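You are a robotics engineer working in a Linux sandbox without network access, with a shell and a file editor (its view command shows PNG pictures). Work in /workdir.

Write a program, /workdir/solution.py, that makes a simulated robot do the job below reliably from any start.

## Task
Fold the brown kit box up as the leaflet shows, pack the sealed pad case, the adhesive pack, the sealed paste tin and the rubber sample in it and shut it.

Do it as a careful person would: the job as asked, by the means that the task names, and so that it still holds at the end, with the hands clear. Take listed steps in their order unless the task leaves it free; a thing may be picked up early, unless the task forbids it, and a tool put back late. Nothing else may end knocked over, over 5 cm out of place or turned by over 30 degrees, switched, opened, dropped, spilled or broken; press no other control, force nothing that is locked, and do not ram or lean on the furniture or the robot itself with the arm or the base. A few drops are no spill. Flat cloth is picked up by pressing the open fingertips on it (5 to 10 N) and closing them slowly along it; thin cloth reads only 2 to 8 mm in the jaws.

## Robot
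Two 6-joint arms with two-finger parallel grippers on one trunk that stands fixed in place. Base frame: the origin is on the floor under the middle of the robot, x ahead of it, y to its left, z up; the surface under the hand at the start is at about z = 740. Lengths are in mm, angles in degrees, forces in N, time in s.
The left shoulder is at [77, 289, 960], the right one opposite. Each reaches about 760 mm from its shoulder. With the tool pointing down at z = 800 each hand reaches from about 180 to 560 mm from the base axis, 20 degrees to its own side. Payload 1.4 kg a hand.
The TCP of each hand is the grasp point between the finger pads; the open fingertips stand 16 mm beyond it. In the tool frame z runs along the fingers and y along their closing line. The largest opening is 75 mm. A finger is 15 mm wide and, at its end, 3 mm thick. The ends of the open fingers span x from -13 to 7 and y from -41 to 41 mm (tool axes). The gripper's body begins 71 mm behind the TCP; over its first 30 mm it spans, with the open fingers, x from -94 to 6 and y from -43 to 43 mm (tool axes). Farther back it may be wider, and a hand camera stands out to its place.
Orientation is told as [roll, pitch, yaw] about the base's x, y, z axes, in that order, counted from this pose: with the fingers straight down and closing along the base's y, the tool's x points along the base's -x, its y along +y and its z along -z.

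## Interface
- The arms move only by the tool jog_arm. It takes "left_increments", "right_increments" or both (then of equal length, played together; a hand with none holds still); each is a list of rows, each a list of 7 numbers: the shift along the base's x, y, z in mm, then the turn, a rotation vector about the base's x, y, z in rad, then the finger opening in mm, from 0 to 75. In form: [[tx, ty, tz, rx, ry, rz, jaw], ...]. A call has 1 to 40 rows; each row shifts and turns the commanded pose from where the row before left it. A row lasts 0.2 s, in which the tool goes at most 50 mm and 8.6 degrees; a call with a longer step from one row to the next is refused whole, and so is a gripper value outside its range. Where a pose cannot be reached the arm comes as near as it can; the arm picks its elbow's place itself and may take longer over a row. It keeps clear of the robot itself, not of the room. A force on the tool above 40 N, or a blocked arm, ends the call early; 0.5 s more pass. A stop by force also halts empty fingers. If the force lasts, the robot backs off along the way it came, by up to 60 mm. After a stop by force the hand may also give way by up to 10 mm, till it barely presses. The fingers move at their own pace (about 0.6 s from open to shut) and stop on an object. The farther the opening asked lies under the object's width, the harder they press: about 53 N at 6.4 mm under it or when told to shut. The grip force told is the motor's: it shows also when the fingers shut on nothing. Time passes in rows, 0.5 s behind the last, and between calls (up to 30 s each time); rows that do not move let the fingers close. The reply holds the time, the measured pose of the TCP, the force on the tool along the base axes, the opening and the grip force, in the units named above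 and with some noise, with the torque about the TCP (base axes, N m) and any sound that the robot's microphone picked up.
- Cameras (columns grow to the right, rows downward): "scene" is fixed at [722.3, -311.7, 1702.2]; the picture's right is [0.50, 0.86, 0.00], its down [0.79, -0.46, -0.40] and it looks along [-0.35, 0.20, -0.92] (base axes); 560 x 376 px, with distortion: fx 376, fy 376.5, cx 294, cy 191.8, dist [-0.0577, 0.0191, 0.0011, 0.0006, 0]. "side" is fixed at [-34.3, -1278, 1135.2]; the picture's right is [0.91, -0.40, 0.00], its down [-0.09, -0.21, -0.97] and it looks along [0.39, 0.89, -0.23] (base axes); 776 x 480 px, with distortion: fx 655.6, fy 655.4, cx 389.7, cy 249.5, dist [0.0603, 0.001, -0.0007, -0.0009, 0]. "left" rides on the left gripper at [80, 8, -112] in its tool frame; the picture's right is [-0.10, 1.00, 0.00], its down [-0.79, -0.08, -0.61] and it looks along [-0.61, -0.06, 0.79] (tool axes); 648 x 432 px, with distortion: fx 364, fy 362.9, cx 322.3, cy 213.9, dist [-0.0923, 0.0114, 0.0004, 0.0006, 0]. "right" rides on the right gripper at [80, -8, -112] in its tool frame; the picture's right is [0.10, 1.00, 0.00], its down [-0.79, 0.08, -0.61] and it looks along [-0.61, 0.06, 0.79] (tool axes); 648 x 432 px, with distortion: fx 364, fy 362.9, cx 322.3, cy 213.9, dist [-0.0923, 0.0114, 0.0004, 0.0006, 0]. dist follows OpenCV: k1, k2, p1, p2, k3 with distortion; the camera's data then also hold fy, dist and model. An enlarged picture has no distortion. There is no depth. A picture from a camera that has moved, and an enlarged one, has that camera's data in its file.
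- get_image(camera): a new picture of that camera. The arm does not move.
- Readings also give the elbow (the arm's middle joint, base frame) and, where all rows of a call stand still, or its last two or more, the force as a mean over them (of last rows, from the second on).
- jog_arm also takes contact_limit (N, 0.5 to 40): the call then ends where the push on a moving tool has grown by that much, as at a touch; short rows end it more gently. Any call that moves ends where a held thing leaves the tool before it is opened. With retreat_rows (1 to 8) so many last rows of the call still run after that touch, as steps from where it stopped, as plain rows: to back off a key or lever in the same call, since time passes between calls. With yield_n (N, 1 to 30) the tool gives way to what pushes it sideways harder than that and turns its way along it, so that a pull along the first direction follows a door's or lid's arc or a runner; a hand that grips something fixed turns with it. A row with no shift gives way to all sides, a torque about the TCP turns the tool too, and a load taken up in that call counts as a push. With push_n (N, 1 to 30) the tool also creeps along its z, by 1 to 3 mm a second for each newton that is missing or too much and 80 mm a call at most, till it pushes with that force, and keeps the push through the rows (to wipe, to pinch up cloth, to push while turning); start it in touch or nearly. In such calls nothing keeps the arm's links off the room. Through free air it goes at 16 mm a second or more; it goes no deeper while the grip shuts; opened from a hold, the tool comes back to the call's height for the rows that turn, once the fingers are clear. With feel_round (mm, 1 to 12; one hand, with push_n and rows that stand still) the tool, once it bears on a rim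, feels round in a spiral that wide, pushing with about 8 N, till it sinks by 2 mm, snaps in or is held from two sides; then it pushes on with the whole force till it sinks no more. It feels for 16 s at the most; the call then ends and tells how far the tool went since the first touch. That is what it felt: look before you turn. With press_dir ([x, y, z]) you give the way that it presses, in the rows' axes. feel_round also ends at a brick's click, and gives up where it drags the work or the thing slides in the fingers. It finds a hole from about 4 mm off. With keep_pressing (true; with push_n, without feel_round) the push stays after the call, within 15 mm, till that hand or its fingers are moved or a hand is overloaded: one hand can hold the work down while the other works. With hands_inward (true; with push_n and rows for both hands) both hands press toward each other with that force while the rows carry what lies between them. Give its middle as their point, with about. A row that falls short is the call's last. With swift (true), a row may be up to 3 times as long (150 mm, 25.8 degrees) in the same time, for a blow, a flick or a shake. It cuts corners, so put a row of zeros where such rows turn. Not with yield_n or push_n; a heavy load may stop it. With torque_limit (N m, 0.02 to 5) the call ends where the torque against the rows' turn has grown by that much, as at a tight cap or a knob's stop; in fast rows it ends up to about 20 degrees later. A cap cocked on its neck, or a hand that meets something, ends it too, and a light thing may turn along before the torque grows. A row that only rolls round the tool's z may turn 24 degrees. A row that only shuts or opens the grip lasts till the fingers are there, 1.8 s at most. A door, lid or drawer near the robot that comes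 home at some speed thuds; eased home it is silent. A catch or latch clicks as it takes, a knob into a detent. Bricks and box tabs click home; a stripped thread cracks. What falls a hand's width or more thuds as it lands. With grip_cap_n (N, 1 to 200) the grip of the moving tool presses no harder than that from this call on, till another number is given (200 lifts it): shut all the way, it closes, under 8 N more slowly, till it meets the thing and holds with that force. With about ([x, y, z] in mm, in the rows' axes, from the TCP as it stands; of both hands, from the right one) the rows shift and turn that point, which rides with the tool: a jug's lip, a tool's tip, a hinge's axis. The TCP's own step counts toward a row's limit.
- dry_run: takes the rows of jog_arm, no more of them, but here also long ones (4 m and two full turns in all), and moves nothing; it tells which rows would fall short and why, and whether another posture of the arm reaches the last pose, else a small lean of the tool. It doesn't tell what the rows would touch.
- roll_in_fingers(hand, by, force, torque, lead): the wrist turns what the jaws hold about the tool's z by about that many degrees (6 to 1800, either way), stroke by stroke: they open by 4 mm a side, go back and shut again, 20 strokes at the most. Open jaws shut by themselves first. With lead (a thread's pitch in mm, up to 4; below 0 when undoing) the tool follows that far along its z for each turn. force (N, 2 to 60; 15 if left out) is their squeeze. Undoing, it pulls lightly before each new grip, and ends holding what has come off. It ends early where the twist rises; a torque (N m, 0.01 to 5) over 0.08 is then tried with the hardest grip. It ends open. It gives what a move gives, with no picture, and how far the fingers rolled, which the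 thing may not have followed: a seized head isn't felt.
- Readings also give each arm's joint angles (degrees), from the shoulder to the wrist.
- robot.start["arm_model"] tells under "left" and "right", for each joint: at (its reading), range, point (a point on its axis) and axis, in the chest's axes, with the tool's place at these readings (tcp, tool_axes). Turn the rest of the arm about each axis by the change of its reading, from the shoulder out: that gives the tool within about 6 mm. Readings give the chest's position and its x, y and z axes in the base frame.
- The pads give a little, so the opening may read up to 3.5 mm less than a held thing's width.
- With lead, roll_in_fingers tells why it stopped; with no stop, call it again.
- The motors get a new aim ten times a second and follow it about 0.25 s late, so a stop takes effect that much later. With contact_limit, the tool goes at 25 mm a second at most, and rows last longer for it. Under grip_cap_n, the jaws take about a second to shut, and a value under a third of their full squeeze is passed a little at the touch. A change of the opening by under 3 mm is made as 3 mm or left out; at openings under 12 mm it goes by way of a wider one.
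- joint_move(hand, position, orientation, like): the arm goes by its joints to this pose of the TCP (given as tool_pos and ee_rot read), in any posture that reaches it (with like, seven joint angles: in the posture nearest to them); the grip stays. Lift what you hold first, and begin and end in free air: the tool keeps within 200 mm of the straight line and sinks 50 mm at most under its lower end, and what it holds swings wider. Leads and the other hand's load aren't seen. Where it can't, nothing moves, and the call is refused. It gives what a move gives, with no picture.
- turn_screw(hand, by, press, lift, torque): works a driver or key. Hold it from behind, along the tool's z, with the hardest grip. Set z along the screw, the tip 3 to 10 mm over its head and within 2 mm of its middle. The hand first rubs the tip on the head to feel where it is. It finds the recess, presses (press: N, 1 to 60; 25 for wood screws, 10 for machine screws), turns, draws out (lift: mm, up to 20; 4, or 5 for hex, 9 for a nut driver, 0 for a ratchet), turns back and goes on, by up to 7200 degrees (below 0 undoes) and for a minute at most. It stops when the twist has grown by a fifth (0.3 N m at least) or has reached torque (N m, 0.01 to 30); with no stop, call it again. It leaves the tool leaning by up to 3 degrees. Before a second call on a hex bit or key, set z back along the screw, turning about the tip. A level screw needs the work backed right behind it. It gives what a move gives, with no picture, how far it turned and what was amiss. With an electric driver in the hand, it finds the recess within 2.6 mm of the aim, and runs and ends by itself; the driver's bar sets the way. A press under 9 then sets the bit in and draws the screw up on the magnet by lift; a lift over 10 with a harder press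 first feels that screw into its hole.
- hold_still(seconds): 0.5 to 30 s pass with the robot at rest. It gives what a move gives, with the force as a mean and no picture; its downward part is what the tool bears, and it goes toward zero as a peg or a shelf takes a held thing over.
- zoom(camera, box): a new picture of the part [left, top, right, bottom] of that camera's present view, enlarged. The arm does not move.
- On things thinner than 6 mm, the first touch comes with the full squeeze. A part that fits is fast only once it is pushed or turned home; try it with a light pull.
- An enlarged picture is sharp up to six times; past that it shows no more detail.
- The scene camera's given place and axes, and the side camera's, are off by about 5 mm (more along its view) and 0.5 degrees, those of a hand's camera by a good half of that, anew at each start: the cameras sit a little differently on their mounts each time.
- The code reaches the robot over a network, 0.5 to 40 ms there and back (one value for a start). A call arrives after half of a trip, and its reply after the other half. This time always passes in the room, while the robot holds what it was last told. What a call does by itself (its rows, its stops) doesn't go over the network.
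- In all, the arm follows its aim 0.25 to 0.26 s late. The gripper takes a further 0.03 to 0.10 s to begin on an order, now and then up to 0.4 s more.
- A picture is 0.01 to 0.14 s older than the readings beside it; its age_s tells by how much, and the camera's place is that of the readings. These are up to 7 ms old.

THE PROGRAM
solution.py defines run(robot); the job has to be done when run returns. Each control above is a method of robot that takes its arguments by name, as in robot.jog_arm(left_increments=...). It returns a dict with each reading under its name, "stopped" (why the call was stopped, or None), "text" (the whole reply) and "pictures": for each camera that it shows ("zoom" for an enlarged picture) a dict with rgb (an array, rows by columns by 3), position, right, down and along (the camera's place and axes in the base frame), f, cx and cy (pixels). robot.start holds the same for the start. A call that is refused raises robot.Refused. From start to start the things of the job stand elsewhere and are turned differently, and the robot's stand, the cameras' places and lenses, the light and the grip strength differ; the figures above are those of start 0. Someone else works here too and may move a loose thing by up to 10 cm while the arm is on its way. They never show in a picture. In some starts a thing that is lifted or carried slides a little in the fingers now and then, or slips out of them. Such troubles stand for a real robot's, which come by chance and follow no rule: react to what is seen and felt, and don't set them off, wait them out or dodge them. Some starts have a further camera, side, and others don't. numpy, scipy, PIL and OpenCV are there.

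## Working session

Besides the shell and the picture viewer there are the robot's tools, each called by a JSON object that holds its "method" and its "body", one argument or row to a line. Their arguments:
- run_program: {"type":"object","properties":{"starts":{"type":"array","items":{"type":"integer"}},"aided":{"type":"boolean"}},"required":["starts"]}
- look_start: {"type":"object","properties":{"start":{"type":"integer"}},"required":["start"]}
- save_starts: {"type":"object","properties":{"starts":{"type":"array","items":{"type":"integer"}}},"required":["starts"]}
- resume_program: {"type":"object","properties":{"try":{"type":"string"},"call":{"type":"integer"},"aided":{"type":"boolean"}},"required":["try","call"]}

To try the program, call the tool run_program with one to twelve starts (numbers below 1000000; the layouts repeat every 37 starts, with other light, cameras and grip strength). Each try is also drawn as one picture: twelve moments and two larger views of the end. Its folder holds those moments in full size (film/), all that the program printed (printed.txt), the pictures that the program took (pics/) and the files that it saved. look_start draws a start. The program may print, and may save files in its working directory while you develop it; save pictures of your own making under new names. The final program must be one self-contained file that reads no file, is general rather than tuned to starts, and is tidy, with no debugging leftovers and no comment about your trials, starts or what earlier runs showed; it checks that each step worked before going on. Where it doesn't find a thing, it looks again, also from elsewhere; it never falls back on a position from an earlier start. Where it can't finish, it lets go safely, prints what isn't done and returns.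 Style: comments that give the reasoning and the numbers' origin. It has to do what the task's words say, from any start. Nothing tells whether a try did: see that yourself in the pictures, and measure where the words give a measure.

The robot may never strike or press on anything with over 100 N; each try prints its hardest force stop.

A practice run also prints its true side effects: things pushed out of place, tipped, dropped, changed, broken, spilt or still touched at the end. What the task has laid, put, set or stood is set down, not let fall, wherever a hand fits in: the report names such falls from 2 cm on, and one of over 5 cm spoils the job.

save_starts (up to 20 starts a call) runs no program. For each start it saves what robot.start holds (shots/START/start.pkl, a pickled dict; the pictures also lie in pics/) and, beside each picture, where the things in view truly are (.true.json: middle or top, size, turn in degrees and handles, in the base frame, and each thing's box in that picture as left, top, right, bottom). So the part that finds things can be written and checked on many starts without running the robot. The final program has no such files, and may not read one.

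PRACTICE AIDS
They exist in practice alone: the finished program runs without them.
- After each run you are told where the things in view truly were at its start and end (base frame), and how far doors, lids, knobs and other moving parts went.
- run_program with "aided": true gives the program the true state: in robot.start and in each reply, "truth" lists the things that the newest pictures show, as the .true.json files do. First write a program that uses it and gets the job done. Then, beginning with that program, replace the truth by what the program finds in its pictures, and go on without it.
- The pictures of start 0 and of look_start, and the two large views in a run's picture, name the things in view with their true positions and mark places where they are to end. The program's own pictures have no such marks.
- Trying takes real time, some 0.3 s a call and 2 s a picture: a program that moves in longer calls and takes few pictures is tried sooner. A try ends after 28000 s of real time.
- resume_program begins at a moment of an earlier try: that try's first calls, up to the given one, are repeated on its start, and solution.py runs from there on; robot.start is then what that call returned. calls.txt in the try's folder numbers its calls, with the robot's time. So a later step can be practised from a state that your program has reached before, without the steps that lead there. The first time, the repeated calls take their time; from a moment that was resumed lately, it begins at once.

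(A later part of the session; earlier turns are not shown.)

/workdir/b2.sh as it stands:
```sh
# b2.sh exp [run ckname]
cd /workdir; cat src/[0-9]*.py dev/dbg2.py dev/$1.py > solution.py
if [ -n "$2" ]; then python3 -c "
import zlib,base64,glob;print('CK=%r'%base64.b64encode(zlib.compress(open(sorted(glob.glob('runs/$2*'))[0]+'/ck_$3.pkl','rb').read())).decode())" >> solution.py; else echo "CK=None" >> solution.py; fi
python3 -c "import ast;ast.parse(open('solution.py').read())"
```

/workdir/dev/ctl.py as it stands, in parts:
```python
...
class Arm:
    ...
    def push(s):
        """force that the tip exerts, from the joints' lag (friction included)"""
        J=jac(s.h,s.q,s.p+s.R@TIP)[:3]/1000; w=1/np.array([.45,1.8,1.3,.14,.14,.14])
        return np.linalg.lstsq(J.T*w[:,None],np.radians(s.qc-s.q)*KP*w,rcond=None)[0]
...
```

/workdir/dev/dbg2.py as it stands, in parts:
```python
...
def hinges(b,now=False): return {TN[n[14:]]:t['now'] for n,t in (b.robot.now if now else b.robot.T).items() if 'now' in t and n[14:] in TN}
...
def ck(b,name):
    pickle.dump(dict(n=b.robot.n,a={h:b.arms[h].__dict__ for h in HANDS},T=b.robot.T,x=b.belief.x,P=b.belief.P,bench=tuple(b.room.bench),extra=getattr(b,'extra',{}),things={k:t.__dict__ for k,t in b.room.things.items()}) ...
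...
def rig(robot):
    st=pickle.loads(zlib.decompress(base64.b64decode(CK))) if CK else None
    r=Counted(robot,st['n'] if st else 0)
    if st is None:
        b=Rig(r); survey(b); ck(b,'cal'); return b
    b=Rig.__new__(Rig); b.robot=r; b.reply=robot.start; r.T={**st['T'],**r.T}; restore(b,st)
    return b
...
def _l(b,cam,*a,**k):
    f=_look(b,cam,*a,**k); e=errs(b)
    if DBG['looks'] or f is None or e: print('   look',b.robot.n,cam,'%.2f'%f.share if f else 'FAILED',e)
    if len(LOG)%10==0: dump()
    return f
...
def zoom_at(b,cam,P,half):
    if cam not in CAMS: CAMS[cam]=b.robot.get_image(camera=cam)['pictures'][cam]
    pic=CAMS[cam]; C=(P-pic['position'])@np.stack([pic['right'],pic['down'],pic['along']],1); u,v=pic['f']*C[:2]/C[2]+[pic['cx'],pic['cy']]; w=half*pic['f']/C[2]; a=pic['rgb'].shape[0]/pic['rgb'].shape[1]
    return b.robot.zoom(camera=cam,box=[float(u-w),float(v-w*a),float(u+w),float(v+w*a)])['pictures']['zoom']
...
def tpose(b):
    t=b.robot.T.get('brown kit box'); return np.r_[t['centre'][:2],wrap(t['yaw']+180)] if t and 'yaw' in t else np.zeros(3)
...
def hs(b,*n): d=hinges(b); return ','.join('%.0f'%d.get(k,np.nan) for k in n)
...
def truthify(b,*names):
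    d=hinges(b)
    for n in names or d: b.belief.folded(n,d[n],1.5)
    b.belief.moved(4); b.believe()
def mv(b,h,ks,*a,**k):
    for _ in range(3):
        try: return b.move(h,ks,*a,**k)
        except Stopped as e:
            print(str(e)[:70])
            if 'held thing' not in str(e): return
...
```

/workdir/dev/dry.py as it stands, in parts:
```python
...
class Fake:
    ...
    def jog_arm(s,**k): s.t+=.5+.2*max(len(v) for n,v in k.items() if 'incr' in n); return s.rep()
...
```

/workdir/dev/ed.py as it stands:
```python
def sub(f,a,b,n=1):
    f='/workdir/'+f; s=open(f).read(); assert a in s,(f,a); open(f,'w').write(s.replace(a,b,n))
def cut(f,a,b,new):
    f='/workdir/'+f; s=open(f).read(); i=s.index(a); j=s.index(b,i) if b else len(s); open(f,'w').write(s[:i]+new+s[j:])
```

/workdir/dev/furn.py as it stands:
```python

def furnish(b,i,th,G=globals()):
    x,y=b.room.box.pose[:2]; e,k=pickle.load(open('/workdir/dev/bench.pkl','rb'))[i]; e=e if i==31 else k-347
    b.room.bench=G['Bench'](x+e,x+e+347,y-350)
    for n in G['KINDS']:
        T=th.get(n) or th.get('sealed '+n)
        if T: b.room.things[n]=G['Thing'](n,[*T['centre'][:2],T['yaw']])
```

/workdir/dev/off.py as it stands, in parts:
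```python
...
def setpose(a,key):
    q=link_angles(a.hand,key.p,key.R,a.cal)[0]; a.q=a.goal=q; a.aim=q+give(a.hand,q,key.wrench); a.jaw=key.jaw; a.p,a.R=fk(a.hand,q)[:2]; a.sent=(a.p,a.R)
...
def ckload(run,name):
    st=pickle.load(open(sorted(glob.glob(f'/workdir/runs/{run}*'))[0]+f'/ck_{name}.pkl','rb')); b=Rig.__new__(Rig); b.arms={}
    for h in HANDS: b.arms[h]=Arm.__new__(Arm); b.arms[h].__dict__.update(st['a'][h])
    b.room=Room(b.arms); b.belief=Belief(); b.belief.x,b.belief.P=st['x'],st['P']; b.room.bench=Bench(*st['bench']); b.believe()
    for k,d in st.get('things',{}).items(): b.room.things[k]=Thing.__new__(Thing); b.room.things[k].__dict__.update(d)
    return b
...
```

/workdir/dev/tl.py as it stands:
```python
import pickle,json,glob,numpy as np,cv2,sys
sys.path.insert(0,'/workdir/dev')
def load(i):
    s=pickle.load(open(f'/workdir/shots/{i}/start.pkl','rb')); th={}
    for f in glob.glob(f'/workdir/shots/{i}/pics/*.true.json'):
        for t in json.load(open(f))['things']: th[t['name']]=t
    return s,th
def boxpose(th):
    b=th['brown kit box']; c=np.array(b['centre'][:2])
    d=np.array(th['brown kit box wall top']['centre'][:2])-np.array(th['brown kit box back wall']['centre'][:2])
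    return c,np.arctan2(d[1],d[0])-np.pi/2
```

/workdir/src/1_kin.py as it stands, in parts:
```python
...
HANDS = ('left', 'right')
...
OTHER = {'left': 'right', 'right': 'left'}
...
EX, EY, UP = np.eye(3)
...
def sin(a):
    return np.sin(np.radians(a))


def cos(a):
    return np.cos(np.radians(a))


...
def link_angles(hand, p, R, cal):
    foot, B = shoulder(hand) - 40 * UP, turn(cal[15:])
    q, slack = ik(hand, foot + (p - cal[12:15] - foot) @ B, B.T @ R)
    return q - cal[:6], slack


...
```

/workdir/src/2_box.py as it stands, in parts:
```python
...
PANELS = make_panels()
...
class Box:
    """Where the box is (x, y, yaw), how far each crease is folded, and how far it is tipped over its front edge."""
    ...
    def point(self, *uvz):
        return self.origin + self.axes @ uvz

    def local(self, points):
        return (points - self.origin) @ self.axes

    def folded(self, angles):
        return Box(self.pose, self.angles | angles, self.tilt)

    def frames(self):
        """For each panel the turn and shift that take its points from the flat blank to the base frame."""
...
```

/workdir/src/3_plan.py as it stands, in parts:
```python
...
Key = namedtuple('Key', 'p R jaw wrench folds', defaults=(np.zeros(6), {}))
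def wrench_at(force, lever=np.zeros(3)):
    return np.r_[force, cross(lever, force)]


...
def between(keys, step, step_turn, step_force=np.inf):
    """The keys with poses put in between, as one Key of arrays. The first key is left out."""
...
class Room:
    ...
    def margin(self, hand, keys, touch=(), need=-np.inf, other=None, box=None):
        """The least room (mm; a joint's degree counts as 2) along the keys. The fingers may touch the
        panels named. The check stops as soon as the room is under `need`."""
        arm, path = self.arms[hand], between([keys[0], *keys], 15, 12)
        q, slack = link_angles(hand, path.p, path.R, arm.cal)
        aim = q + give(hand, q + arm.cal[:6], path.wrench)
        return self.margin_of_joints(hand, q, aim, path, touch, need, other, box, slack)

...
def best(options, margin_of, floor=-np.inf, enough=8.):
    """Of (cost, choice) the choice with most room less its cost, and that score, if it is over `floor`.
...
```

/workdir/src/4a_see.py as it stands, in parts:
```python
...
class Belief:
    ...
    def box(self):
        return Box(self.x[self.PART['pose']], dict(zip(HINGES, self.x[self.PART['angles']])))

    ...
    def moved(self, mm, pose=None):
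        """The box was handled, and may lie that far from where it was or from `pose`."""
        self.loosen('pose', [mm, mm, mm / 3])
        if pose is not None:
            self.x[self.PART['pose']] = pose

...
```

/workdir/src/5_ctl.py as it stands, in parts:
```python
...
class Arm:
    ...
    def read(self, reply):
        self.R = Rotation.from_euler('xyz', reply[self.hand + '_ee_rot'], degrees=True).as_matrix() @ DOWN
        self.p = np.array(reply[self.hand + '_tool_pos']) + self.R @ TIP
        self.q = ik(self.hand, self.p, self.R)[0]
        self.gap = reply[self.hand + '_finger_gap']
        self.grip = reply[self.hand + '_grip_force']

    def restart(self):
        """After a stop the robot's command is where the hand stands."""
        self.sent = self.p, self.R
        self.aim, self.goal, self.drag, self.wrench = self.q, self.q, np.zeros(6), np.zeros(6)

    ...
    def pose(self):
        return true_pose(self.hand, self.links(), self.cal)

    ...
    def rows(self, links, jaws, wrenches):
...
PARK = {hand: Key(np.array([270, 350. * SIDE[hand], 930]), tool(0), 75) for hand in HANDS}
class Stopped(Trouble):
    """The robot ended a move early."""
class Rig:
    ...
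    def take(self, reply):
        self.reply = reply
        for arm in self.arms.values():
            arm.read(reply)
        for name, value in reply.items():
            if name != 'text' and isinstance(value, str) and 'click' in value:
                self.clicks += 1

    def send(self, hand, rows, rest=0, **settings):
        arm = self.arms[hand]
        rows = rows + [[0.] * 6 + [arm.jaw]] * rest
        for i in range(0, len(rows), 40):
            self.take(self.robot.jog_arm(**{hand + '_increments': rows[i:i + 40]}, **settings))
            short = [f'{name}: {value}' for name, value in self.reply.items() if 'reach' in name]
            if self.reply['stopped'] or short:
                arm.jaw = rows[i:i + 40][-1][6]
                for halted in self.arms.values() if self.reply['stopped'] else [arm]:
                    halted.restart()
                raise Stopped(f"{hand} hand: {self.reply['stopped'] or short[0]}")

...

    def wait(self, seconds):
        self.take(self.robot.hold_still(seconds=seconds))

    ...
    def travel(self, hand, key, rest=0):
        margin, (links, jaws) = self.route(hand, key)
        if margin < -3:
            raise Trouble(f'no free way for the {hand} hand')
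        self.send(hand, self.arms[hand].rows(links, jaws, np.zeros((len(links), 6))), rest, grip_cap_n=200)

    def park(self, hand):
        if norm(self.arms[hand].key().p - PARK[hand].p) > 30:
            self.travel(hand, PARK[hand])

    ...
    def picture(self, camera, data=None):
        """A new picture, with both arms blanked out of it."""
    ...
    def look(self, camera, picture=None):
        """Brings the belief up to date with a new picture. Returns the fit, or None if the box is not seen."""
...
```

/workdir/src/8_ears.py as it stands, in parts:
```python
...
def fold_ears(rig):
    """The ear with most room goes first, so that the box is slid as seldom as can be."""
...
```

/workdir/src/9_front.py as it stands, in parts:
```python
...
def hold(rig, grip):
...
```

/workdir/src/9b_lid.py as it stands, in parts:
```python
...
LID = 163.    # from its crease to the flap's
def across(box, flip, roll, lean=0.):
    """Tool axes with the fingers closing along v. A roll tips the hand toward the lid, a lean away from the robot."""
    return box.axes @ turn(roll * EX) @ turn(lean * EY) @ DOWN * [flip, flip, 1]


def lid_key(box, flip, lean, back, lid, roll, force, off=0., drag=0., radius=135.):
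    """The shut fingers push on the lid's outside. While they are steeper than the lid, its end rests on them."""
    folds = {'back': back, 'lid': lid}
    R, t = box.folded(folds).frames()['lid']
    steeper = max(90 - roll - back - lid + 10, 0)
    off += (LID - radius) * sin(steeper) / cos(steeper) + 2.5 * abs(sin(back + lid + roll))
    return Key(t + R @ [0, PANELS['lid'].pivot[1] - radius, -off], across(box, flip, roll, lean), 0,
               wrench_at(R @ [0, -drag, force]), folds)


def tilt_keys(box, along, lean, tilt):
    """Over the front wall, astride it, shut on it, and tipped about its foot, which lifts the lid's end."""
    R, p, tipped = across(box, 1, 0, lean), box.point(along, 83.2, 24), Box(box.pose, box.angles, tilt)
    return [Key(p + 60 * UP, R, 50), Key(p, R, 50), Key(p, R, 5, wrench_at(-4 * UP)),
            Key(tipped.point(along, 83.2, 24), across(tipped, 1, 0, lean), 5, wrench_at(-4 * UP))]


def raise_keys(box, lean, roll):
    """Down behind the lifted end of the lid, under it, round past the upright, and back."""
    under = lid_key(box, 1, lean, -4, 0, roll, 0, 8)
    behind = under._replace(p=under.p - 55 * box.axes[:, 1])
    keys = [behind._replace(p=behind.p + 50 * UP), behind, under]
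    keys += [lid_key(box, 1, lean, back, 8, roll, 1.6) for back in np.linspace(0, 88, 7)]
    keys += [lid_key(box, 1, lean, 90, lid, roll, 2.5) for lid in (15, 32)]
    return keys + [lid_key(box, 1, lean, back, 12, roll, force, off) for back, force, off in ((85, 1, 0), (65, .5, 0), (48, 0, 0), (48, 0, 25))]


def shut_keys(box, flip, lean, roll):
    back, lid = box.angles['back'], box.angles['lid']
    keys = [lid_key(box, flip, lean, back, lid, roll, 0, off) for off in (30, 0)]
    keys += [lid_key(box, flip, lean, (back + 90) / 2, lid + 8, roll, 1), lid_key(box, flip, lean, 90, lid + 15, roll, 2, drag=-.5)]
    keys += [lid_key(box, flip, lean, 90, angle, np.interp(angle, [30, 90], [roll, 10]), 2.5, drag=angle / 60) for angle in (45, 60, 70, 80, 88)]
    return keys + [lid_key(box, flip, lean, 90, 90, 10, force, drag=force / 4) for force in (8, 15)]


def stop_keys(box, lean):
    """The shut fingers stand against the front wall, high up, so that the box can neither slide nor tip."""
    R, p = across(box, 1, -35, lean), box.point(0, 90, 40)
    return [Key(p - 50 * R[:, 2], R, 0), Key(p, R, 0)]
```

```bash
cd /workdir
cat src/4a_see.py | head -150; cat dev/off.py
```

```text
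# ---------------------------------------------------------------- seeing the box

# A hand camera's place (from the tip) and axes in the tool frame, from the task's figures.
MOUNT = {'left': (np.array([80, 8, -128.]), turn(np.degrees([-.4964, -.5474, 1.6015]))),
         'right': (np.array([80, -8, -128.]), turn(np.degrees([-.5333, -.4837, 1.4155])))}
CARD_TAN = .42    # card is this much redder than the grey bench, as log(R/B), under any colour cast


class Picture:
    """A picture without its distortion. `links` are the arm's angles if the camera rides on one."""

    def __init__(self, camera, data):
        self.camera, self.links = camera, None
        self.position = np.array(data['position'], float)
        self.axes = Rotation.from_matrix(np.stack([data['right'], data['down'], data['along']], 1)).as_matrix()
        self.f, self.centre = .94 * data['f'], np.array([data['cx'], data['cy']])
        lens, ideal = (np.array([[fx, 0, data['cx']], [0, fy, data['cy']], [0, 0, 1.]])
                       for fx, fy in ((data['f'], data.get('fy', data['f'])), (self.f, self.f)))
        height, width = data['rgb'].shape[:2]
        x, y = cv2.initUndistortRectifyMap(lens, np.array(data.get('dist', [0.] * 5), float), None, ideal,
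                                           (width, height), cv2.CV_32FC1)
        rgb = cv2.remap(data['rgb'].astype(np.float32), x, y, cv2.INTER_LINEAR, borderMode=cv2.BORDER_REPLICATE)
        self.logs = np.log(cv2.GaussianBlur(rgb, (0, 0), .8) + 12)
        self.tan, self.light = self.logs[..., 0] - self.logs[..., 2], self.logs.mean(-1)
        self.free = ((x > 1) & (y > 1) & (x < width - 2) & (y < height - 2)).astype(np.float32)

    def pixels(self, points, eye, axes):
        seen = (points - eye) @ axes
        return (self.f * seen[..., :2] / np.maximum(seen[..., 2:], 1) + self.centre).clip(-9e3, 9e3).astype(np.float32)

    def hide(self, balls, radii, eye, axes):
        """Blanks out what these balls cover."""
        depth = (balls - eye) @ axes[:, 2]
        for pixel, radius, z, reach in zip(self.pixels(balls, eye, axes), radii, depth, norm(balls - eye)):
            if z > radius + 12 and reach < 1.7 * z:
                cv2.circle(self.free, tuple(int(c) for c in pixel), int(self.f * radius * reach / z ** 2), 0, -1)


def sample(image, pixels):
    return cv2.remap(image, pixels[..., 0], pixels[..., 1], cv2.INTER_LINEAR)


def make_marks():
    """Points every 6 mm along the panels' outlines: their panel, place and outward normal when flat."""
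    marks = []
    for index, panel in enumerate(PANELS.values()):
        for a, b in zip(panel.outline, np.roll(panel.outline, -1, 0)):
            count = int(norm(b - a) / 6)
            normal = np.array([b[1] - a[1], a[0] - b[0]]) / norm(b - a)
            marks += [(index, *(a + (b - a) * (i + .5) / count), 0, *normal, 0) for i in range(count)]
    marks = np.array(marks)
    return marks[:, 0].astype(int), marks[:, 1:4], marks[:, 4:]


def carries(hinge, name):
    return name is not None and (name == hinge or carries(hinge, PANELS[name].parent))


MARK_PANEL, MARK_PLACE, MARK_NORMAL = make_marks()
CARRIES = np.array([[carries(hinge, name) for hinge in HINGES] for name in PANELS])
Edges = namedtuple('Edges', 'panel point across wide outline slope')


def visible_edges(box, eye):
    """The card's edges as seen from `eye`. `across` leads off the panel in the picture. An `outline` edge
    has the bench behind it, a `wide` one more than a slit of it; the others have more card behind them.
    `slope` is the shift along `across` for a shift or turn of the camera and a turn of each crease."""
    R, t = (np.array(part) for part in zip(*box.frames().values()))
    k, flat_eye = MARK_PANEL, np.einsum('pi,pij->pj', eye - t, R)
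    upper = (flat_eye[k, 2] > CARD / 2) != (dot(flat_eye[k] - MARK_PLACE, MARK_NORMAL) > 0)
    flat = MARK_PLACE + CARD * upper[:, None] * UP
    across = cross(cross(UP, MARK_NORMAL), flat - flat_eye[k])
    across *= (np.sign(dot(across, 4 * MARK_NORMAL + (upper[:, None] - .5) * CARD * UP)) / norm(across))[:, None]
    ray, across = np.einsum('nij,nj->ni', R[k], flat - flat_eye[k]), np.einsum('nij,nj->ni', R[k], across)

    # How far behind the edge the line of sight meets each other panel: at the edge and 2.5 and 7 mm beside it.
    rays = ray + np.array([0, 2.5, 7])[:, None, None] * across
    behind = np.full((len(R), 3, len(k)), np.inf)
    for j, (normal, offset) in enumerate(BOUNDS.values()):
        way = rays @ R[j]
        reach = (CARD / 2 - flat_eye[j, 2]) / (way[..., 2] + 1e-9)
        met = ((flat_eye[j, :2] + reach[..., None] * way[..., :2]) @ normal.T < offset).all(-1) & (reach > 0) & (k != j)
        behind[j] = np.where(met, (reach - 1) * norm(ray), np.inf)
    at, near, far = behind.min(0)
    angled = np.abs(dot(R[k, :, 2], R[behind[:, 1].argmin(0), :, 2])) < cos(30)
    keep = (at > -4) & (near > -6) & ((near > 12) | angled)

    k, ray, across = k[keep], ray[keep], across[keep]
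    parents = [list(PANELS).index(PANELS[name].parent) for name in HINGES]
    pivots = np.array([R[j] @ PANELS[name].pivot + t[j] for j, name in zip(parents, HINGES)])
    axes = np.array([R[j] @ PANELS[name].axis for j, name in zip(parents, HINGES)])
    folding = (cross(eye + ray, across) @ axes.T - across @ cross(axes, pivots).T) * CARRIES[k]
    slope = np.c_[-across, np.radians(-cross(ray, across)), np.radians(folding)]
    return Edges(k, eye + ray, across, np.isinf(np.minimum(near, far))[keep], np.isinf(near)[keep], slope)


def edge_noise(pixel_mm, wide, outline):
    """Where card lies behind card, either side of the 3 mm cut face may be taken for the edge."""
    return .5 * pixel_mm + np.where(wide, .4, np.where(outline, .9, 1.5))


Fit = namedtuple('Fit', 'score change information share found sought')
GOOD_FIT = .6    # the share of the outline that has to be found


def fit_edges(picture, eye, axes, angles, spread, change):
    """Moves the camera (relative to the box) and the creases until the model's edges lie on the picture's.
    `spread` is the covariance of that change. The search across each edge narrows step by step."""
    prior, steps, search = np.linalg.inv(spread), np.linspace(-1, 1, 33), spread
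    for shrink in .6 * .3 ** np.arange(6):
        here, turned = eye + change[:3], turn(change[3:6]) @ axes
        edges = visible_edges(Box([0, 0, 0], dict(zip(HINGES, angles + change[6:]))), here)
        pixel_mm = (edges.point - here) @ turned[:, 2] / picture.f
        doubt = np.sqrt(dot(edges.slope @ search, edges.slope))
        reach = np.minimum(2 * doubt + 2 + 1.5 * pixel_mm, 45)
        use = (sample(picture.free, picture.pixels(edges.point[None], here, turned))[0] > .99) & (pixel_mm > .05)
        use &= edges.wide | (reach < np.where(edges.outline, 4, 14))
        if use.sum() < 15:
            return Fit(-np.inf, change, 0 * prior, 0., *np.zeros((2, len(PANELS))))
        panel, point, across, wide, outline, slope = (part[use] for part in edges)
        pixel_mm, doubt, reach = pixel_mm[use], doubt[use], reach[use]
        offsets, half = reach[:, None] * steps, np.maximum(1.5 * pixel_mm, reach / 16)[:, None]
        on, off = (picture.pixels(point[:, None] + (offsets + s * half)[..., None] * across[:, None], here, turned)
                   for s in (-1, 1))
        # Card against the bench shows in the colour, card against card only in the brightness.
        strength = np.where(outline[:, None], (sample(picture.tan, on) - sample(picture.tan, off)) / .3,
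                            np.abs(sample(picture.light, on) - sample(picture.light, off)) / .14)
        strength *= np.minimum(sample(picture.free, on), sample(picture.free, off)) > .99
        best = (np.sqrt(strength.clip(0)) * (1 - .25 * steps ** 2)).argmax(1)
        rows = np.arange(len(best))
        offset, clear = offsets[rows, best], strength[rows, best] > .3
        noise = edge_noise(pixel_mm, wide, outline)
        move = np.zeros(len(change))
        for scale in (.7, .4, .25, .15):
            miss = (offset - slope @ move) / np.maximum(1.5 * noise, scale * doubt)
            weight = clear / (1 + miss ** 2) ** 2 / (noise ** 2 + (.1 * doubt) ** 2) / 6    # neighbours err alike
            information = slope.T @ (slope * weight[:, None])
            move = np.linalg.solve(information + prior, slope.T @ (weight * offset) - prior @ change)
        change = change + move
        search = np.linalg.inv(information + prior) + .3 * shrink * spread
    found = clear & (np.abs(offset - slope @ move) < 1.8 * noise)
    score = ((found - .5) * np.where(wide, 1, .5)).sum() - change @ prior @ change / 2
    counts = (np.bincount(panel, which, len(PANELS)) for which in (found, np.ones(len(panel))))
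    return Fit(score, change, information, found[wide].sum() / max(wide.sum(), 20), *counts)


class Belief:
    """One Kalman filter for both arms' calibration, the scene camera's, the box's place and its creases."""
import sys,pickle,glob,json,time
for f in sorted(glob.glob('/workdir/src/[0-9]*.py')): exec(compile(open(f).read(),f,'exec'))
np.set_printoptions(precision=1,suppress=True,linewidth=200)
exec(open('/workdir/dev/tl.py').read())
class FR:
    def __init__(s,st): s.start=st
def setpose(a,key):
    q=link_angles(a.hand,key.p,key.R,a.cal)[0]; a.q=a.goal=q; a.aim=q+give(a.hand,q,key.wrench); a.jaw=key.jaw; a.p,a.R=fk(a.hand,q)[:2]; a.sent=(a.p,a.R)
exec(open('/workdir/dev/furn.py').read())
def fake(i):
    s,th=load(i); c,y=boxpose(th); b=Rig(FR(s)); b.room.box=Box([*c,wrap(np.degrees(y))]); furnish(b,i,th)
    for h in HANDS: setpose(b.arms[h],PARK[h])
    return b
def overlay(bel,pic,fit=None):
    eye,axes=bel.camera(pic); e=visible_edges(bel.box(),eye); q=pic.pixels(e.point,eye,axes)
    im=((np.exp(pic.logs)-12)*(.6+.4*pic.free[...,None])).clip(0,255).astype(np.uint8)[...,::-1].copy()
    for (x,y),w,o in zip(q,e.wide,e.outline): cv2.circle(im,(int(x*8),int(y*8)),9,(0,0,255) if w else (255,0,255) if o else (255,80,0),-1,cv2.LINE_AA,3)
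    return im
def sheet(ims,cols,w=480):
    ims=[cv2.resize(a,(w,w*2//3),interpolation=cv2.INTER_AREA) for a in ims]
    while len(ims)%cols: ims.append(ims[0]*0)
    cv2.imwrite('/tmp/m.png',np.vstack([np.hstack(ims[i:i+cols]) for i in range(0,len(ims),cols)]))
import zlib,os
def looks(run):
    d=sorted(glob.glob(f'/workdir/runs/{run}*'))[0]; L=pickle.loads(zlib.decompress(open(d+'/looks.pkl','rb').read())); J=[]
    for f in sorted(glob.glob(d+'/pics/*.json'),key=lambda f:int(os.path.basename(f).split('_')[0])):
        if 'true' in f or 'zoom' in f: continue
        j=json.load(open(f)); J.append((f,j))
    out=[]; k=0
    for cam,links,free,x,P,x1,(pos,truth) in L:
        m=[i for i in range(len(J)) if J[i][0].endswith(cam+'.json') and norm(np.array(J[i][1]['position'])-pos)<.08]
        if not m or cam=='scene': out.append(None); continue
        i=next((i for i in m if i>k),m[-1]); k=i; f,j=J[i]
        def make(f=f,j=j,cam=cam,links=links,free=free,x=x,P=P):
            j=dict(j,rgb=cv2.imread(f[:-4]+'png')[...,::-1]); p=Picture(cam,j); p.links=links; p.free=np.unpackbits(free)[:p.free.size].reshape(p.free.shape).astype(np.float32)
            b=Belief(); b.x,b.P=x.copy(),P.astype(float); return p,b
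        out.append((os.path.basename(f)[:-5],make,truth,x1))
    return [o for o in out if o]
def ckload(run,name):
    st=pickle.load(open(sorted(glob.glob(f'/workdir/runs/{run}*'))[0]+f'/ck_{name}.pkl','rb')); b=Rig.__new__(Rig); b.arms={}
    for h in HANDS: b.arms[h]=Arm.__new__(Arm); b.arms[h].__dict__.update(st['a'][h])
    b.room=Room(b.arms); b.belief=Belief(); b.belief.x,b.belief.P=st['x'],st['P']; b.room.bench=Bench(*st['bench']); b.believe()
    for k,d in st.get('things',{}).items(): b.room.things[k]=Thing.__new__(Thing); b.room.things[k].__dict__.update(d)
    return b
def JT(hand,q):
    p,R,P,A=fk(hand,q); return np.concatenate([cross(A,p-R@TIP-P)/1000,A],-1)
```

```bash
cd /workdir; cat dev/ed.py; python3 - <<'EOF'
exec(open('/workdir/dev/ed.py').read())
cut('src/5_ctl.py',"    def send(self, hand, rows","    def wait(self",'''    def send(self, hand, rows, rest=0, others=(), **settings):
        """Plays the rows, and those of the other hand beside them."""
        plays = {hand: rows, OTHER[hand]: list(others)} if others else {hand: rows}
        count = max(len(rows), len(others)) + rest
        plays = {name: own + [[0.] * 6 + [self.arms[name].jaw]] * (count - len(own)) for name, own in plays.items()}
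        for i in range(0, count, 40):
            self.take(self.robot.jog_arm(**{name + '_increments': own[i:i + 40] for name, own in plays.items()}, **settings))
            short = [f'{name}: {value}' for name, value in self.reply.items() if 'reach' in name]
            if self.reply['stopped'] or short:
                for name, own in plays.items():
                    self.arms[name].jaw = own[i:i + 40][-1][6]
                for name in HANDS if self.reply['stopped'] else plays:
                    self.arms[name].restart()
                raise Stopped(f"{hand} hand: {self.reply['stopped'] or short[0]}")

    def move(self, hand, keys, step=12., rest=0, brace=0., **settings):
        """Straight through the keys, `step` mm a row. The other hand takes up the share `brace` of the level push."""
        arm, other = self.arms[hand], self.arms[OTHER[hand]]
        path = between([arm.key(), *keys], step, min(6., step / 2), 2 if brace else 4)
        links, others = link_angles(hand, path.p, path.R, arm.cal)[0], ()
        if brace:
            still = np.tile(link_angles(other.hand, *other.key()[:2], other.cal)[0], (len(links), 1))
            others = other.rows(still, [other.jaw] * len(links), -brace * path.wrench * [1, 1, 0, 0, 0, 0])
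        self.send(hand, arm.rows(links, path.jaw, path.wrench), rest, others, **settings)

''')
cut('src/9b_lid.py',"def shut_keys","def stop_keys",'''def shut_keys(box, lean, radius=52.):
    """The front fingertip carries the lid up and over until the wings are in. The other one then comes
    down on the back wall, and the two hold the corner between them."""
    def key(back, lid, roll, force, gap=0., off=0.):
        one = lid_key(box, 1, lean, back, lid, roll, force, off, radius=radius)
        gap = (box.local(one.p)[1] + 88) / cos(roll) if gap is None else gap
        return one._replace(p=one.p - gap / 2 * one.R[:, 1], jaw=gap, wrench=wrench_at(one.wrench[:3], gap / 2 * one.R[:, 1]))

    back, lid = box.angles['back'], box.angles['lid']
    return [key(back, lid, 58, 0, off=25), key(back, lid, 58, 0), key((back + 90) / 2, lid + 8, 50, 1), key(90, lid + 15, 45, 1.7),
            key(90, 45, 40, 2.2, 20), key(90, 62, 40, 2.6, None)]


def tuck_keys(box, lean, radius=30.):
    """The front finger's pad folds the flap past square, brings its edge down behind the front wall, and lets
    it spring against that wall."""
    def key(lid, flap, roll, force, off=0.):
        folds = {'back': 90, 'lid': lid, 'flap': flap}
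        R, t = box.folded(folds).frames()['flap']
        axes = across(box, 1, roll, lean)
        lever = 37.5 * axes[:, 1]
        return Key(t + R @ [0, PANELS['flap'].pivot[1] - radius, -off] - lever, axes, 75, wrench_at(R @ [0, 0, force], lever), folds)

    start = box.angles['flap']
    keys = [key(62, start, -20, 0, 35), key(62, start, -20, 0, 3)]
    keys += [key(lid, flap, -28, .12 * (flap - start)) for lid, flap in ((63, 70), (65, 85), (68, 100), (71, 110), (77.5, 106))]
    return keys + [key(77, 101, -28, 0, 2), key(72, 90, -28, 0, 15)]


def press_keys(box, lean):
    keys = [lid_key(box, 1, lean, 90, lid, -10, force, off, radius=140) for lid, force, off in
            ((75, 0, 25), (78, 0, 0), (84, 4, 0), (90, 6, 0), (90, 9, 0), (88, 0, 0), (88, 0, 50))]
    return keys


''')
EOF
cat > dev/z7.py <<'EOF'
def L(b): return hs(b,'back','lid','flap','near wing','far wing')
def run(robot):
    b=rig(robot); r=b.room; b.picture('scene'); truthify(b); T=('lid','back','flap')
    if 'ears2' not in b.extra: fold_ears(b); b.extra['ears2']=1; ck(b,'ears2')
    if 'up' not in b.extra:
        b.park('right'); lg=(0,-15,28); b.travel('left',tilt_keys(r.box,*lg)[0],1); b.look('left'); lk=tilt_keys(r.box,*lg)
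        b.move('left',lk[1:2]); mv(b,'left',lk[2:3],4,rest=3); print('gap',b.arms['left'].gap); mv(b,'left',lk[3:],8,rest=2)
        flat=r.box; r.box=Box(flat.pose,flat.angles,28)
        g=best([(0,g) for g in product((-15,-22),(58,50))],lambda g,n:r.margin('right',raise_keys(r.box,*g),T),enough=20); print(g); ks=raise_keys(r.box,*g[0])
        b.travel('right',ks[0],1); b.picture('scene')
        for i,k in enumerate(ks[1:]):
            b.move('right',[k],14,rest=15 if i==10 else 0); print(i+1,hs(b,'back','lid'),end=' | ')
        r.box=r.box.folded({'back':48,'lid':12}); b.park('right'); mv(b,'left',lk[2:3],8); mv(b,'left',lk[1:2],rest=2); b.move('left',lk[:1])
        b.picture('scene'); print('\n',L(b),tpose(b)); truthify(b); b.belief.moved(8); b.look('left'); b.extra['up']=1; ck(b,'up')
    b.travel('left',stop_keys(r.box,-15)[0],1); b.look('left'); b.move('left',stop_keys(r.box,-15)[1:],6,rest=1)
    ks=shut_keys(r.box,-15); print('margin',r.margin('right',ks,T),min(r.why,key=r.why.get)); b.travel('right',ks[0],1); b.picture('scene'); p0=tpose(b)
    def show(i,h,k): print(i,L(b),b.robot.T['brown kit box']['tilt'],(tpose(b)-p0),(r.box.axes.T@(b.arms[h].pose()[0]-k.p)).round(),b.reply.get('heard',''))
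    for i,k in enumerate(ks[1:]):
        b.move('right',[k],10,rest=2,brace=.8); show(i+1,'right',k)
    for f in (2,3,4,5):
        if hinges(b)['lid']>52: break
        k=ks[-2]._replace(wrench=ks[-2].wrench*f); b.move('right',[k],10,rest=4,brace=.8); show('x%d'%f,'right',k)
    if hinges(b)['lid']<=46:
        zoom_at(b,'scene',r.box.point(0,-60,55),130); return
    b.move('right',ks[-1:],10,rest=2,brace=.8); r.box=r.box.folded({'back':90,'lid':62}); ck(b,'jig')
    b.move('left',stop_keys(r.box,-15)[:1]); tk=tuck_keys(r.box,-15); print('margin',r.margin('left',tk,('flap','lid','top','inner','front')),min(r.why,key=r.why.get))
    b.travel('left',tk[0],1); show(0,'left',tk[0])
    for i,k in enumerate(tk[1:]):
        b.move('left',[k],6,rest=1,brace=1); show(i+1,'left',k)
    r.box=r.box.folded({'lid':78,'flap':100}); pk=press_keys(r.box,-15); b.move('left',[tk[-1]._replace(p=tk[-1].p+30*UP)])
    for i,k in enumerate(pk):
        b.move('left',[k],8,rest=1); show(i,'left',k)
    k=b.arms['right'].key(); b.move('right',[Key(k.p-60*k.R[:,2],k.R,k.jaw)]); b.picture('scene'); print(L(b)); b.wait(30); b.picture('scene'); print(L(b)); zoom_at(b,'scene',r.box.point(0,0,30),170)
EOF
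sed -i 's/behind = under._replace(p=under.p - 55 \* box.axes\[:, 1\])/behind = under._replace(p=under.p - 75 * box.axes[:, 1])/' src/9b_lid.py
sed -i "s/    if DBG\['looks'\] or f is None or e: print/    if DBG['looks'] or f is None or e and DBG.get('errs'): print/" dev/dbg2.py
python3 - <<'EOF'
exec(open('/workdir/dev/off.py').read())
b=ckload('084','up'); r=b.room; box=r.box.folded({'flap':54}); r.box=box
for h in HANDS: setpose(b.arms[h],PARK[h])
for lean in (0,-15,-25):
  ks=shut_keys(box,lean); print(lean,r.margin('right',ks,('lid','back')),min(r.why,key=r.why.get),[box.local(k.p).round() for k in ks][-1],ks[-1].jaw)
ks=shut_keys(box,-15); setpose(b.arms['right'],ks[-1])
for lean in (0,-15,-25):
  tk=tuck_keys(box,lean); print(lean,r.margin('left',tk,('flap','top','inner','front')),min(r.why,key=r.why.get), r.margin('left',press_keys(box.folded({'flap':95}),lean),('lid',)),min(r.why,key=r.why.get))
for k in tk: print(box.local(k.p+37.5*k.R[:,1]),k.wrench[:3])
EOF
sh b2.sh z7 085 nw
```

```text
def sub(f,a,b,n=1):
    f='/workdir/'+f; s=open(f).read(); assert a in s,(f,a); open(f,'w').write(s.replace(a,b,n))
def cut(f,a,b,new):
    f='/workdir/'+f; s=open(f).read(); i=s.index(a); j=s.index(b,i) if b else len(s); open(f,'w').write(s[:i]+new+s[j:])
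0 -15.97888304587218 far wing [  0. -65.  62.] 60.6558096411182
-15 -13.950498915176823 lid [  0. -65.  62.] 60.6558096411182
-25 -15.480416553856037 lid [  0. -65.  62.] 60.6558096411182
0 22.02724730318699 lid 3.4405670116680085 reach
-15 21.66316737844079 lid 31.027535258729138 flap
-25 21.73743581137186 lid 9.59358252213326 platform
[ -0.  100.4 151. ] [0. 0. 0.]
[ -0.   86.4 122.2] [0. 0. 0.]
[  0.   81.7 109.4] [ 0.1 -1.3 -1.4]
[-0.  77.5 98.5] [ 0.2 -3.2 -1.9]
[ 0.  72.3 86.8] [ 0.3 -5.4 -1.1]
[-0.  68.6 77.8] [ 0.3 -6.7  0.1]
[ 0.  72.3 60. ] [ 0.3 -6.2  0.4]
[-0.  76.9 61.6] [0. 0. 0.]
[ 0.  93.5 81.7] [0. 0. 0.]
```

```bash
cd /workdir
python3 - <<'EOF'
exec(open('/workdir/dev/ed.py').read())
sub('src/9b_lid.py',"def shut_keys(box, lean, radius=52.):","def shut_keys(box, lean, roll, radius=60.):")
sub('src/9b_lid.py',"[key(back, lid, 58, 0, off=25), key(back, lid, 58, 0), key((back + 90) / 2, lid + 8, 50, 1)","[key(back, lid, roll, 0, off=15), key(back, lid, roll, 0), key((back + 90) / 2, lid + 8, roll - 10, 1)")
sub('src/9b_lid.py',"    steeper = max(90 - roll - back - lid + 10, 0)\n    off += (LID - radius) * sin(steeper) / cos(steeper) + 2.5 * abs(sin(back + lid + roll))","    steeper = max(90 - roll - back - lid + 10, 0)\n    off += (LID - radius) * sin(steeper) / cos(steeper) + 2.5 * abs(sin(back + lid + roll)) * (radius > 100)")
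exec(open('/workdir/dev/off.py').read())
b=ckload('084','up'); r=b.room; box=r.box.folded({'flap':54}); r.box=box; print(box.pose,r.bench)
for h in HANDS: setpose(b.arms[h],PARK[h])
for x in (372,410):
 r.box=box=Box([x,-150,0],box.angles)
 for roll in (58,64,70):
  for lean in (0,-15,-25):
   ks=shut_keys(box,lean,roll); print(x,roll,lean,round(r.margin('right',ks,('lid','back','near wing','far wing'))),min(r.why,key=r.why.get),[box.local(k.p).round() for k in ks][-1],ks[-1].jaw)
EOF
```

```text
[ 376.4 -146.1    2.9] Bench(edge=np.float64(253.40211363349124), back=np.float64(600.4021136334912), right=np.float64(-551.3038188115188))
372 58 0 -17 flap [  0. -61.  62.] 70.195206962692
372 58 -15 -21 flap [  0. -61.  62.] 70.195206962692
372 58 -25 -20 flap [  0. -61.  62.] 70.195206962692
372 64 0 -6 lid [  0. -61.  62.] 70.195206962692
372 64 -15 -6 lid [  0. -61.  62.] 70.195206962692
372 64 -25 -8 lid [  0. -61.  62.] 70.195206962692
372 70 0 -18 joints [  0. -61.  62.] 70.195206962692
372 70 -15 3 lid [  0. -61.  62.] 70.195206962692
372 70 -25 1 lid [  0. -61.  62.] 70.195206962692
410 58 0 -17 flap [  0. -61.  62.] 70.195206962692
410 58 -15 -21 flap [  0. -61.  62.] 70.195206962692
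410 58 -25 -20 flap [  0. -61.  62.] 70.195206962692
410 64 0 -12 joints [  0. -61.  62.] 70.195206962692
410 64 -15 -6 lid [  0. -61.  62.] 70.195206962692
410 64 -25 -8 lid [  0. -61.  62.] 70.195206962692
410 70 0 -31 joints [  0. -61.  62.] 70.195206962692
410 70 -15 3 lid [  0. -61.  62.] 70.195206962692
410 70 -25 1 lid [  0. -61.  62.] 70.195206962692
```

```bash
cd /workdir; python3 - <<'EOF'
exec(open('/workdir/dev/ed.py').read())
cut('src/9b_lid.py',"def shut_keys","def tuck_keys",'''def shut_keys(box, lean):
    """The front fingertip stands the lid up, slides down it, and carries it over until the wings are in.
    The other one then comes down on the back wall, and the two hold the corner between them."""
    def key(back, lid, radius, force, gap=0., off=0.):
        one = lid_key(box, 1, lean, back, lid, 40, force, off, radius=radius)
        gap = (box.local(one.p)[1] + 88) / cos(40) if gap is None else gap
        return one._replace(p=one.p - gap / 2 * one.R[:, 1], jaw=gap, wrench=wrench_at(one.wrench[:3], gap / 2 * one.R[:, 1]))

    back, lid = box.angles['back'], box.angles['lid']
    return [key(back, lid, 135, 0, off=30), key(back, lid, 135, 0), key(80, lid + 8, 135, 1), key(88, lid + 10, 55, 1.5),
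            key(90, 45, 55, 2.2, 20), key(90, 62, 55, 2.6, None)]


''')
exec(open('/workdir/dev/off.py').read())
b=ckload('084','up'); r=b.room; box=r.box.folded({'flap':54}); r.box=box
for h in HANDS: setpose(b.arms[h],PARK[h])
for x in (372,410):
 r.box=box=Box([x,-150,0],box.angles)
 for lean in (0,-15,-25):
   ks=shut_keys(box,lean); print(x,lean,round(r.margin('right',ks,('lid','back','near wing','far wing'))),min(r.why,key=r.why.get),[box.local(k.p).round() for k in ks][-1],ks[-1].jaw)
EOF
sh b2.sh z7 085 nw
```

```text
372 0 -3 flap [  0. -63.  61.] 64.43217584360984
372 -15 -4 flap [  0. -63.  61.] 64.43217584360984
372 -25 -7 flap [  0. -63.  61.] 64.43217584360984
410 0 -3 flap [  0. -63.  61.] 64.43217584360984
410 -15 -4 flap [  0. -63.  61.] 64.43217584360984
410 -25 -7 flap [  0. -63.  61.] 64.43217584360984
```

{"method": "resume_program", "body": {
  "try": "085_start33",
  "call": 473,
  "aided": true
}}

```text
start 33: the program crashed; ended at 1121 s after 29 calls; force stops 0; side effects: kit box front is still touched; kit box inner is still touched; picture: runs/086_start33/film.png
truly, at the start (base frame, mm): brown kit box middle [395.0, -208.0, 741.0], turned 160.0 degrees; sealed pad case middle [507.0, 35.0, 749.0], turned 76.0 degrees; brown kit box inside top [395.0, -210.0, 743.0], turned 160.0 degrees; adhesive pack middle [636.0, 83.0, 750.0], turned -141.0 degrees; sealed paste tin middle [348.0, 70.0, 749.0], turned -6.0 degrees; rubber sample middle [280.0, 130.0, 749.0], turned 110.0 degrees; brown kit box right side middle [284.0, -168.0, 741.0], turned to -0.0 degrees (shut 90.0, open 0.0); brown kit box front wall middle [434.0, -102.0, 741.0], turned to -0.0 degrees (shut 90.0, open 0.0); brown kit box right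 front ear middle [323.0, -62.0, 741.0], turned to -0.0 degrees (shut 90.0, open 0.0); brown kit box wall top middle [445.0, -74.0, 741.0], turned to -0.0 degrees (shut 90.0, open 0.0); brown kit box back wall middle [357.0, -315.0, 741.0], turned to -0.0 degrees (shut 90.0, open 0.0); brown kit box inner wall middle [455.0, -46.0, 741.0], turned to -0.0 degrees (shut 90.0, open 0.0); brown kit box right back ear middle [246.0, -273.0, 741.0], turned to 0.0 degrees (shut 90.0, open 0.0); brown kit box left side middle [506.0, -249.0, 741.0], turned to 0.0 degrees (shut 90.0, open 0.0); brown kit box left front ear middle [545.0, -143.0, 741.0], turned to -0.0 degrees (shut 90.0, open 0.0); brown kit box left back ear middle [468.0, -354.0, 741.0], turned to 0.0 degrees (shut 90.0, open 0.0)
truly, at the end (base frame, mm): brown kit box middle [413.0, -138.0, 781.0], turned 178.0 degrees; sealed pad case middle [507.0, 35.0, 749.0], turned 76.0 degrees; brown kit box inside top [413.0, -139.0, 783.0], turned 178.0 degrees; adhesive pack middle [636.0, 83.0, 750.0], turned -141.0 degrees; sealed paste tin middle [348.0, 70.0, 749.0], turned -6.0 degrees; rubber sample middle [280.0, 130.0, 749.0], turned 110.0 degrees; brown kit box inner wall middle [417.0, -54.0, 768.0], turned to 91.3 degrees (shut 90.0, open 0.0); brown kit box front wall middle [417.0, -49.0, 765.0], turned to 89.5 degrees (shut 90.0, open 0.0); brown kit box wall top middle [417.0, -40.0, 790.0], turned to 89.2 degrees (shut 90.0, open 0.0); brown kit box right lid wing middle [314.0, -329.0, 895.0], turned to 76.8 degrees (shut 90.0, open 0.0); brown kit box right side middle [322.0, -122.0, 804.0], turned to 90.0 degrees (shut 90.0, open 0.0); brown kit box left side middle [505.0, -130.0, 804.0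], turned to 90.5 degrees (shut 90.0, open 0.0); brown kit box lid flap middle [402.0, -416.0, 930.0], turned to 54.0 degrees (shut 90.0, open 0.0); brown kit box lid middle [405.0, -338.0, 876.0], turned to -0.9 degrees (shut 90.0, open 0.0); brown kit box right back ear middle [349.0, -197.0, 842.0], turned to 90.2 degrees (shut 90.0, open 0.0); brown kit box left back ear middle [473.0, -203.0, 842.0], turned to 89.2 degrees (shut 90.0, open 0.0)
truly, parts that move: brown kit box right side turns from 90 (shut) to 0 (open) degrees: -0 at the start, -0 to 90 on the way, 90 at the end; brown kit box front wall turns from 90 (shut) to 0 (open) degrees: -0 at the start, -0 to 89.5 on the way, 89.5 at the end; brown kit box right front ear turns from 90 (shut) to 0 (open) degrees: -0 at the start, -0 to 89.6 on the way, 89.6 at the end; brown kit box wall top turns from 90 (shut) to 0 (open) degrees: -0 at the start, -0 to 89.8 on the way, 89.2 at the end; brown kit box back wall turns from 90 (shut) to 0 (open) degrees: -0 at the start, -0.3 to 0.4 on the way, -0.1 at the end; brown kit box inner wall turns from 90 (shut) to 0 (open) degrees: -0 at the start, -0 to 91.3 on the way, 91.3 at the end; brown kit box right back ear turns from 90 (shut) to 0 (open) degrees: 0 at the start, 0 to 164.9 on the way, 90.2 at the end; brown kit box left side turns from 90 (shut) to 0 (open) degrees: 0 at the start, 0 to 90.5 on the way, 90.5 at the end
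ear nbe ('right', -1, 0) | 50/0/73,89,y0 2/53/72,89,y1 2/53/165,90,y1 2/53/91,90,y1 40/0/90,90,y1 40/0/90,90,y1 => 90,90,y1 d -1 0 1 t1081
ear fbe ('right', 1, 0) | 50/0/80,89,y0 2/52/79,89,y-1 2/54/161,90,y-2 2/53/90,90,y-3 40/0/89,90,y-3 40/0/89,90,y-3 => 89,90,y-3 d 6 4 -3 t1108
CK ears2 496
gap 8.8
(None, -inf)
Traceback (most recent call last):
  File "solution.py", line 1756, in run
    g=best([(0,g) for g in product((-15,-22),(58,50))],lambda g,n:r.margin('right',raise_keys(r.box,*g),T),enough=20); print(g); ks=raise_keys(r.box,*g[0])
                                                                                                                                    ~~~~~~~~~~^^^^^^^^^^^^^
TypeError: Value after * must be an iterable, not NoneType
```

```bash
cd /workdir; python3 - <<'EOF'
exec(open('/workdir/dev/off.py').read())
b=ckload('086','ears2'); r=b.room; flat=r.box; print(flat.pose,r.bench)
for tilt in (28,36,44):
  setpose(b.arms['right'],PARK['right']); r.box=flat
  lk=tilt_keys(flat,0,-15,tilt); m=r.margin('left',lk,('front','top','inner')); w=min(r.why,key=r.why.get); setpose(b.arms['left'],lk[-1]); r.box=Box(flat.pose,flat.angles,tilt); print(tilt,round(m),w)
  for g in product((-15,-22),(58,50,40)):
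    ks=raise_keys(r.box,*g); ms=[(round(r.margin('right',ks[i:i+2],('lid','back','flap'))),i,min(r.why,key=r.why.get)) for i in range(len(ks)-1)]; print('  ',g,sorted(ms)[:3])
EOF
```

```text
[ 414.4 -146.8   -2. ] Bench(edge=np.float64(253.40211363349124), back=np.float64(600.4021136334912), right=np.float64(-551.3038188115188))
28 22 far front ear
   (-15, 58) [(-18, 1, 'flap'), (-18, 2, 'flap'), (-3, 3, 'flap')]
   (-15, 50) [(-18, 1, 'flap'), (-13, 2, 'flap'), (-8, 3, 'flap')]
   (-15, 40) [(-16, 1, 'flap'), (-14, 2, 'flap'), (-11, 3, 'flap')]
   (-22, 58) [(-18, 1, 'flap'), (-18, 2, 'flap'), (-6, 3, 'flap')]
   (-22, 50) [(-18, 1, 'flap'), (-14, 2, 'flap'), (-11, 3, 'flap')]
   (-22, 40) [(-16, 1, 'flap'), (-14, 2, 'flap'), (-12, 3, 'flap')]
36 22 far front ear
   (-15, 58) [(-18, 1, 'flap'), (-18, 2, 'flap'), (-6, 0, 'joints')]
   (-15, 50) [(-18, 1, 'flap'), (-13, 2, 'flap'), (-8, 3, 'flap')]
   (-15, 40) [(-16, 1, 'flap'), (-14, 2, 'flap'), (-11, 3, 'flap')]
   (-22, 58) [(-18, 1, 'flap'), (-18, 2, 'flap'), (-6, 3, 'flap')]
   (-22, 50) [(-18, 1, 'flap'), (-14, 2, 'flap'), (-11, 3, 'flap')]
   (-22, 40) [(-16, 1, 'flap'), (-14, 2, 'flap'), (-12, 3, 'flap')]
44 21 far front ear
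   (-15, 58) [(-18, 0, 'joints'), (-18, 1, 'flap'), (-18, 2, 'flap')]
   (-15, 50) [(-18, 1, 'flap'), (-13, 2, 'flap'), (-8, 3, 'flap')]
   (-15, 40) [(-20, 7, 'joints'), (-20, 8, 'joints'), (-20, 12, 'joints')]
   (-22, 58) [(-18, 1, 'flap'), (-18, 2, 'flap'), (-6, 3, 'flap')]
   (-22, 50) [(-18, 1, 'flap'), (-14, 2, 'flap'), (-11, 3, 'flap')]
   (-22, 40) [(-16, 1, 'flap'), (-14, 2, 'flap'), (-12, 3, 'flap')]
```

```bash
cd /workdir; python3 - <<'EOF'
exec(open('/workdir/dev/ed.py').read())
cut('src/9b_lid.py',"def raise_keys","def shut_keys",'''def raise_keys(box, lean, flat, roll):
    """Down behind the lifted end of the lid, under it with the hand rolled `flat`, round past the upright, and back."""
    under = lid_key(box, 1, lean, -4, 0, flat, 0, 8, radius=145)
    behind = under._replace(p=under.p - 65 * box.axes[:, 1])
    keys = [behind._replace(p=behind.p + 40 * UP), behind, under]
    keys += [lid_key(box, 1, lean, back, 8, np.interp(back, [10, 45], [flat, roll]), 1.6, radius=145) for back in np.linspace(0, 88, 7)]
    keys += [lid_key(box, 1, lean, 90, lid, roll, 2.5) for lid in (15, 32)]
    return keys + [lid_key(box, 1, lean, back, 12, roll, force, off) for back, force, off in ((85, 1, 0), (65, .5, 0), (48, 0, 0), (48, 0, 25))]


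''')
exec(open('/workdir/dev/off.py').read())
b=ckload('086','ears2'); r=b.room; flat=r.box; print(flat.pose,r.bench)
for tilt in (20,28):
  setpose(b.arms['right'],PARK['right']); r.box=flat
  lk=tilt_keys(flat,0,-15,tilt); m=r.margin('left',lk,('front','top','inner')); w=min(r.why,key=r.why.get); setpose(b.arms['left'],lk[-1]); r.box=Box(flat.pose,flat.angles,tilt); print(tilt,round(m),w)
  for g in product((-15,-25),(68,76,84),(58,)):
    ks=raise_keys(r.box,*g); ms=[(round(r.margin('right',ks[i:i+2],('lid','back','flap'))),i,min(r.why,key=r.why.get)) for i in range(len(ks)-1)]; print('  ',g,sorted(ms)[:3])
EOF
```

```text
[ 414.4 -146.8   -2. ] Bench(edge=np.float64(253.40211363349124), back=np.float64(600.4021136334912), right=np.float64(-551.3038188115188))
20 22 reach
   (-15, 68, 58) [(-22, 0, 'joints'), (-7, 1, 'joints'), (4, 2, 'flap')]
   (-15, 76, 58) [(-47, 0, 'joints'), (-32, 1, 'joints'), (2, 2, 'clutter')]
   (-15, 84, 58) [(-88, 0, 'joints'), (-66, 1, 'joints'), (-18, 2, 'joints')]
   (-25, 68, 58) [(-5, 1, 'clutter'), (-1, 0, 'clutter'), (0, 2, 'flap')]
   (-25, 76, 58) [(-14, 1, 'clutter'), (-10, 0, 'clutter'), (2, 2, 'clutter')]
   (-25, 84, 58) [(-34, 0, 'joints'), (-22, 1, 'joints'), (-11, 2, 'clutter')]
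28 22 far front ear
   (-15, 68, 58) [(-18, 0, 'joints'), (0, 1, 'joints'), (4, 2, 'flap')]
   (-15, 76, 58) [(-36, 0, 'joints'), (-18, 1, 'joints'), (12, 2, 'flap')]
   (-15, 84, 58) [(-58, 0, 'joints'), (-39, 1, 'joints'), (-2, 2, 'joints')]
   (-25, 68, 58) [(0, 1, 'flap'), (0, 2, 'flap'), (12, 3, 'flap')]
   (-25, 76, 58) [(-1, 0, 'joints'), (8, 1, 'flap'), (8, 2, 'flap')]
   (-25, 84, 58) [(-19, 0, 'joints'), (-4, 1, 'joints'), (16, 2, 'flap')]
```

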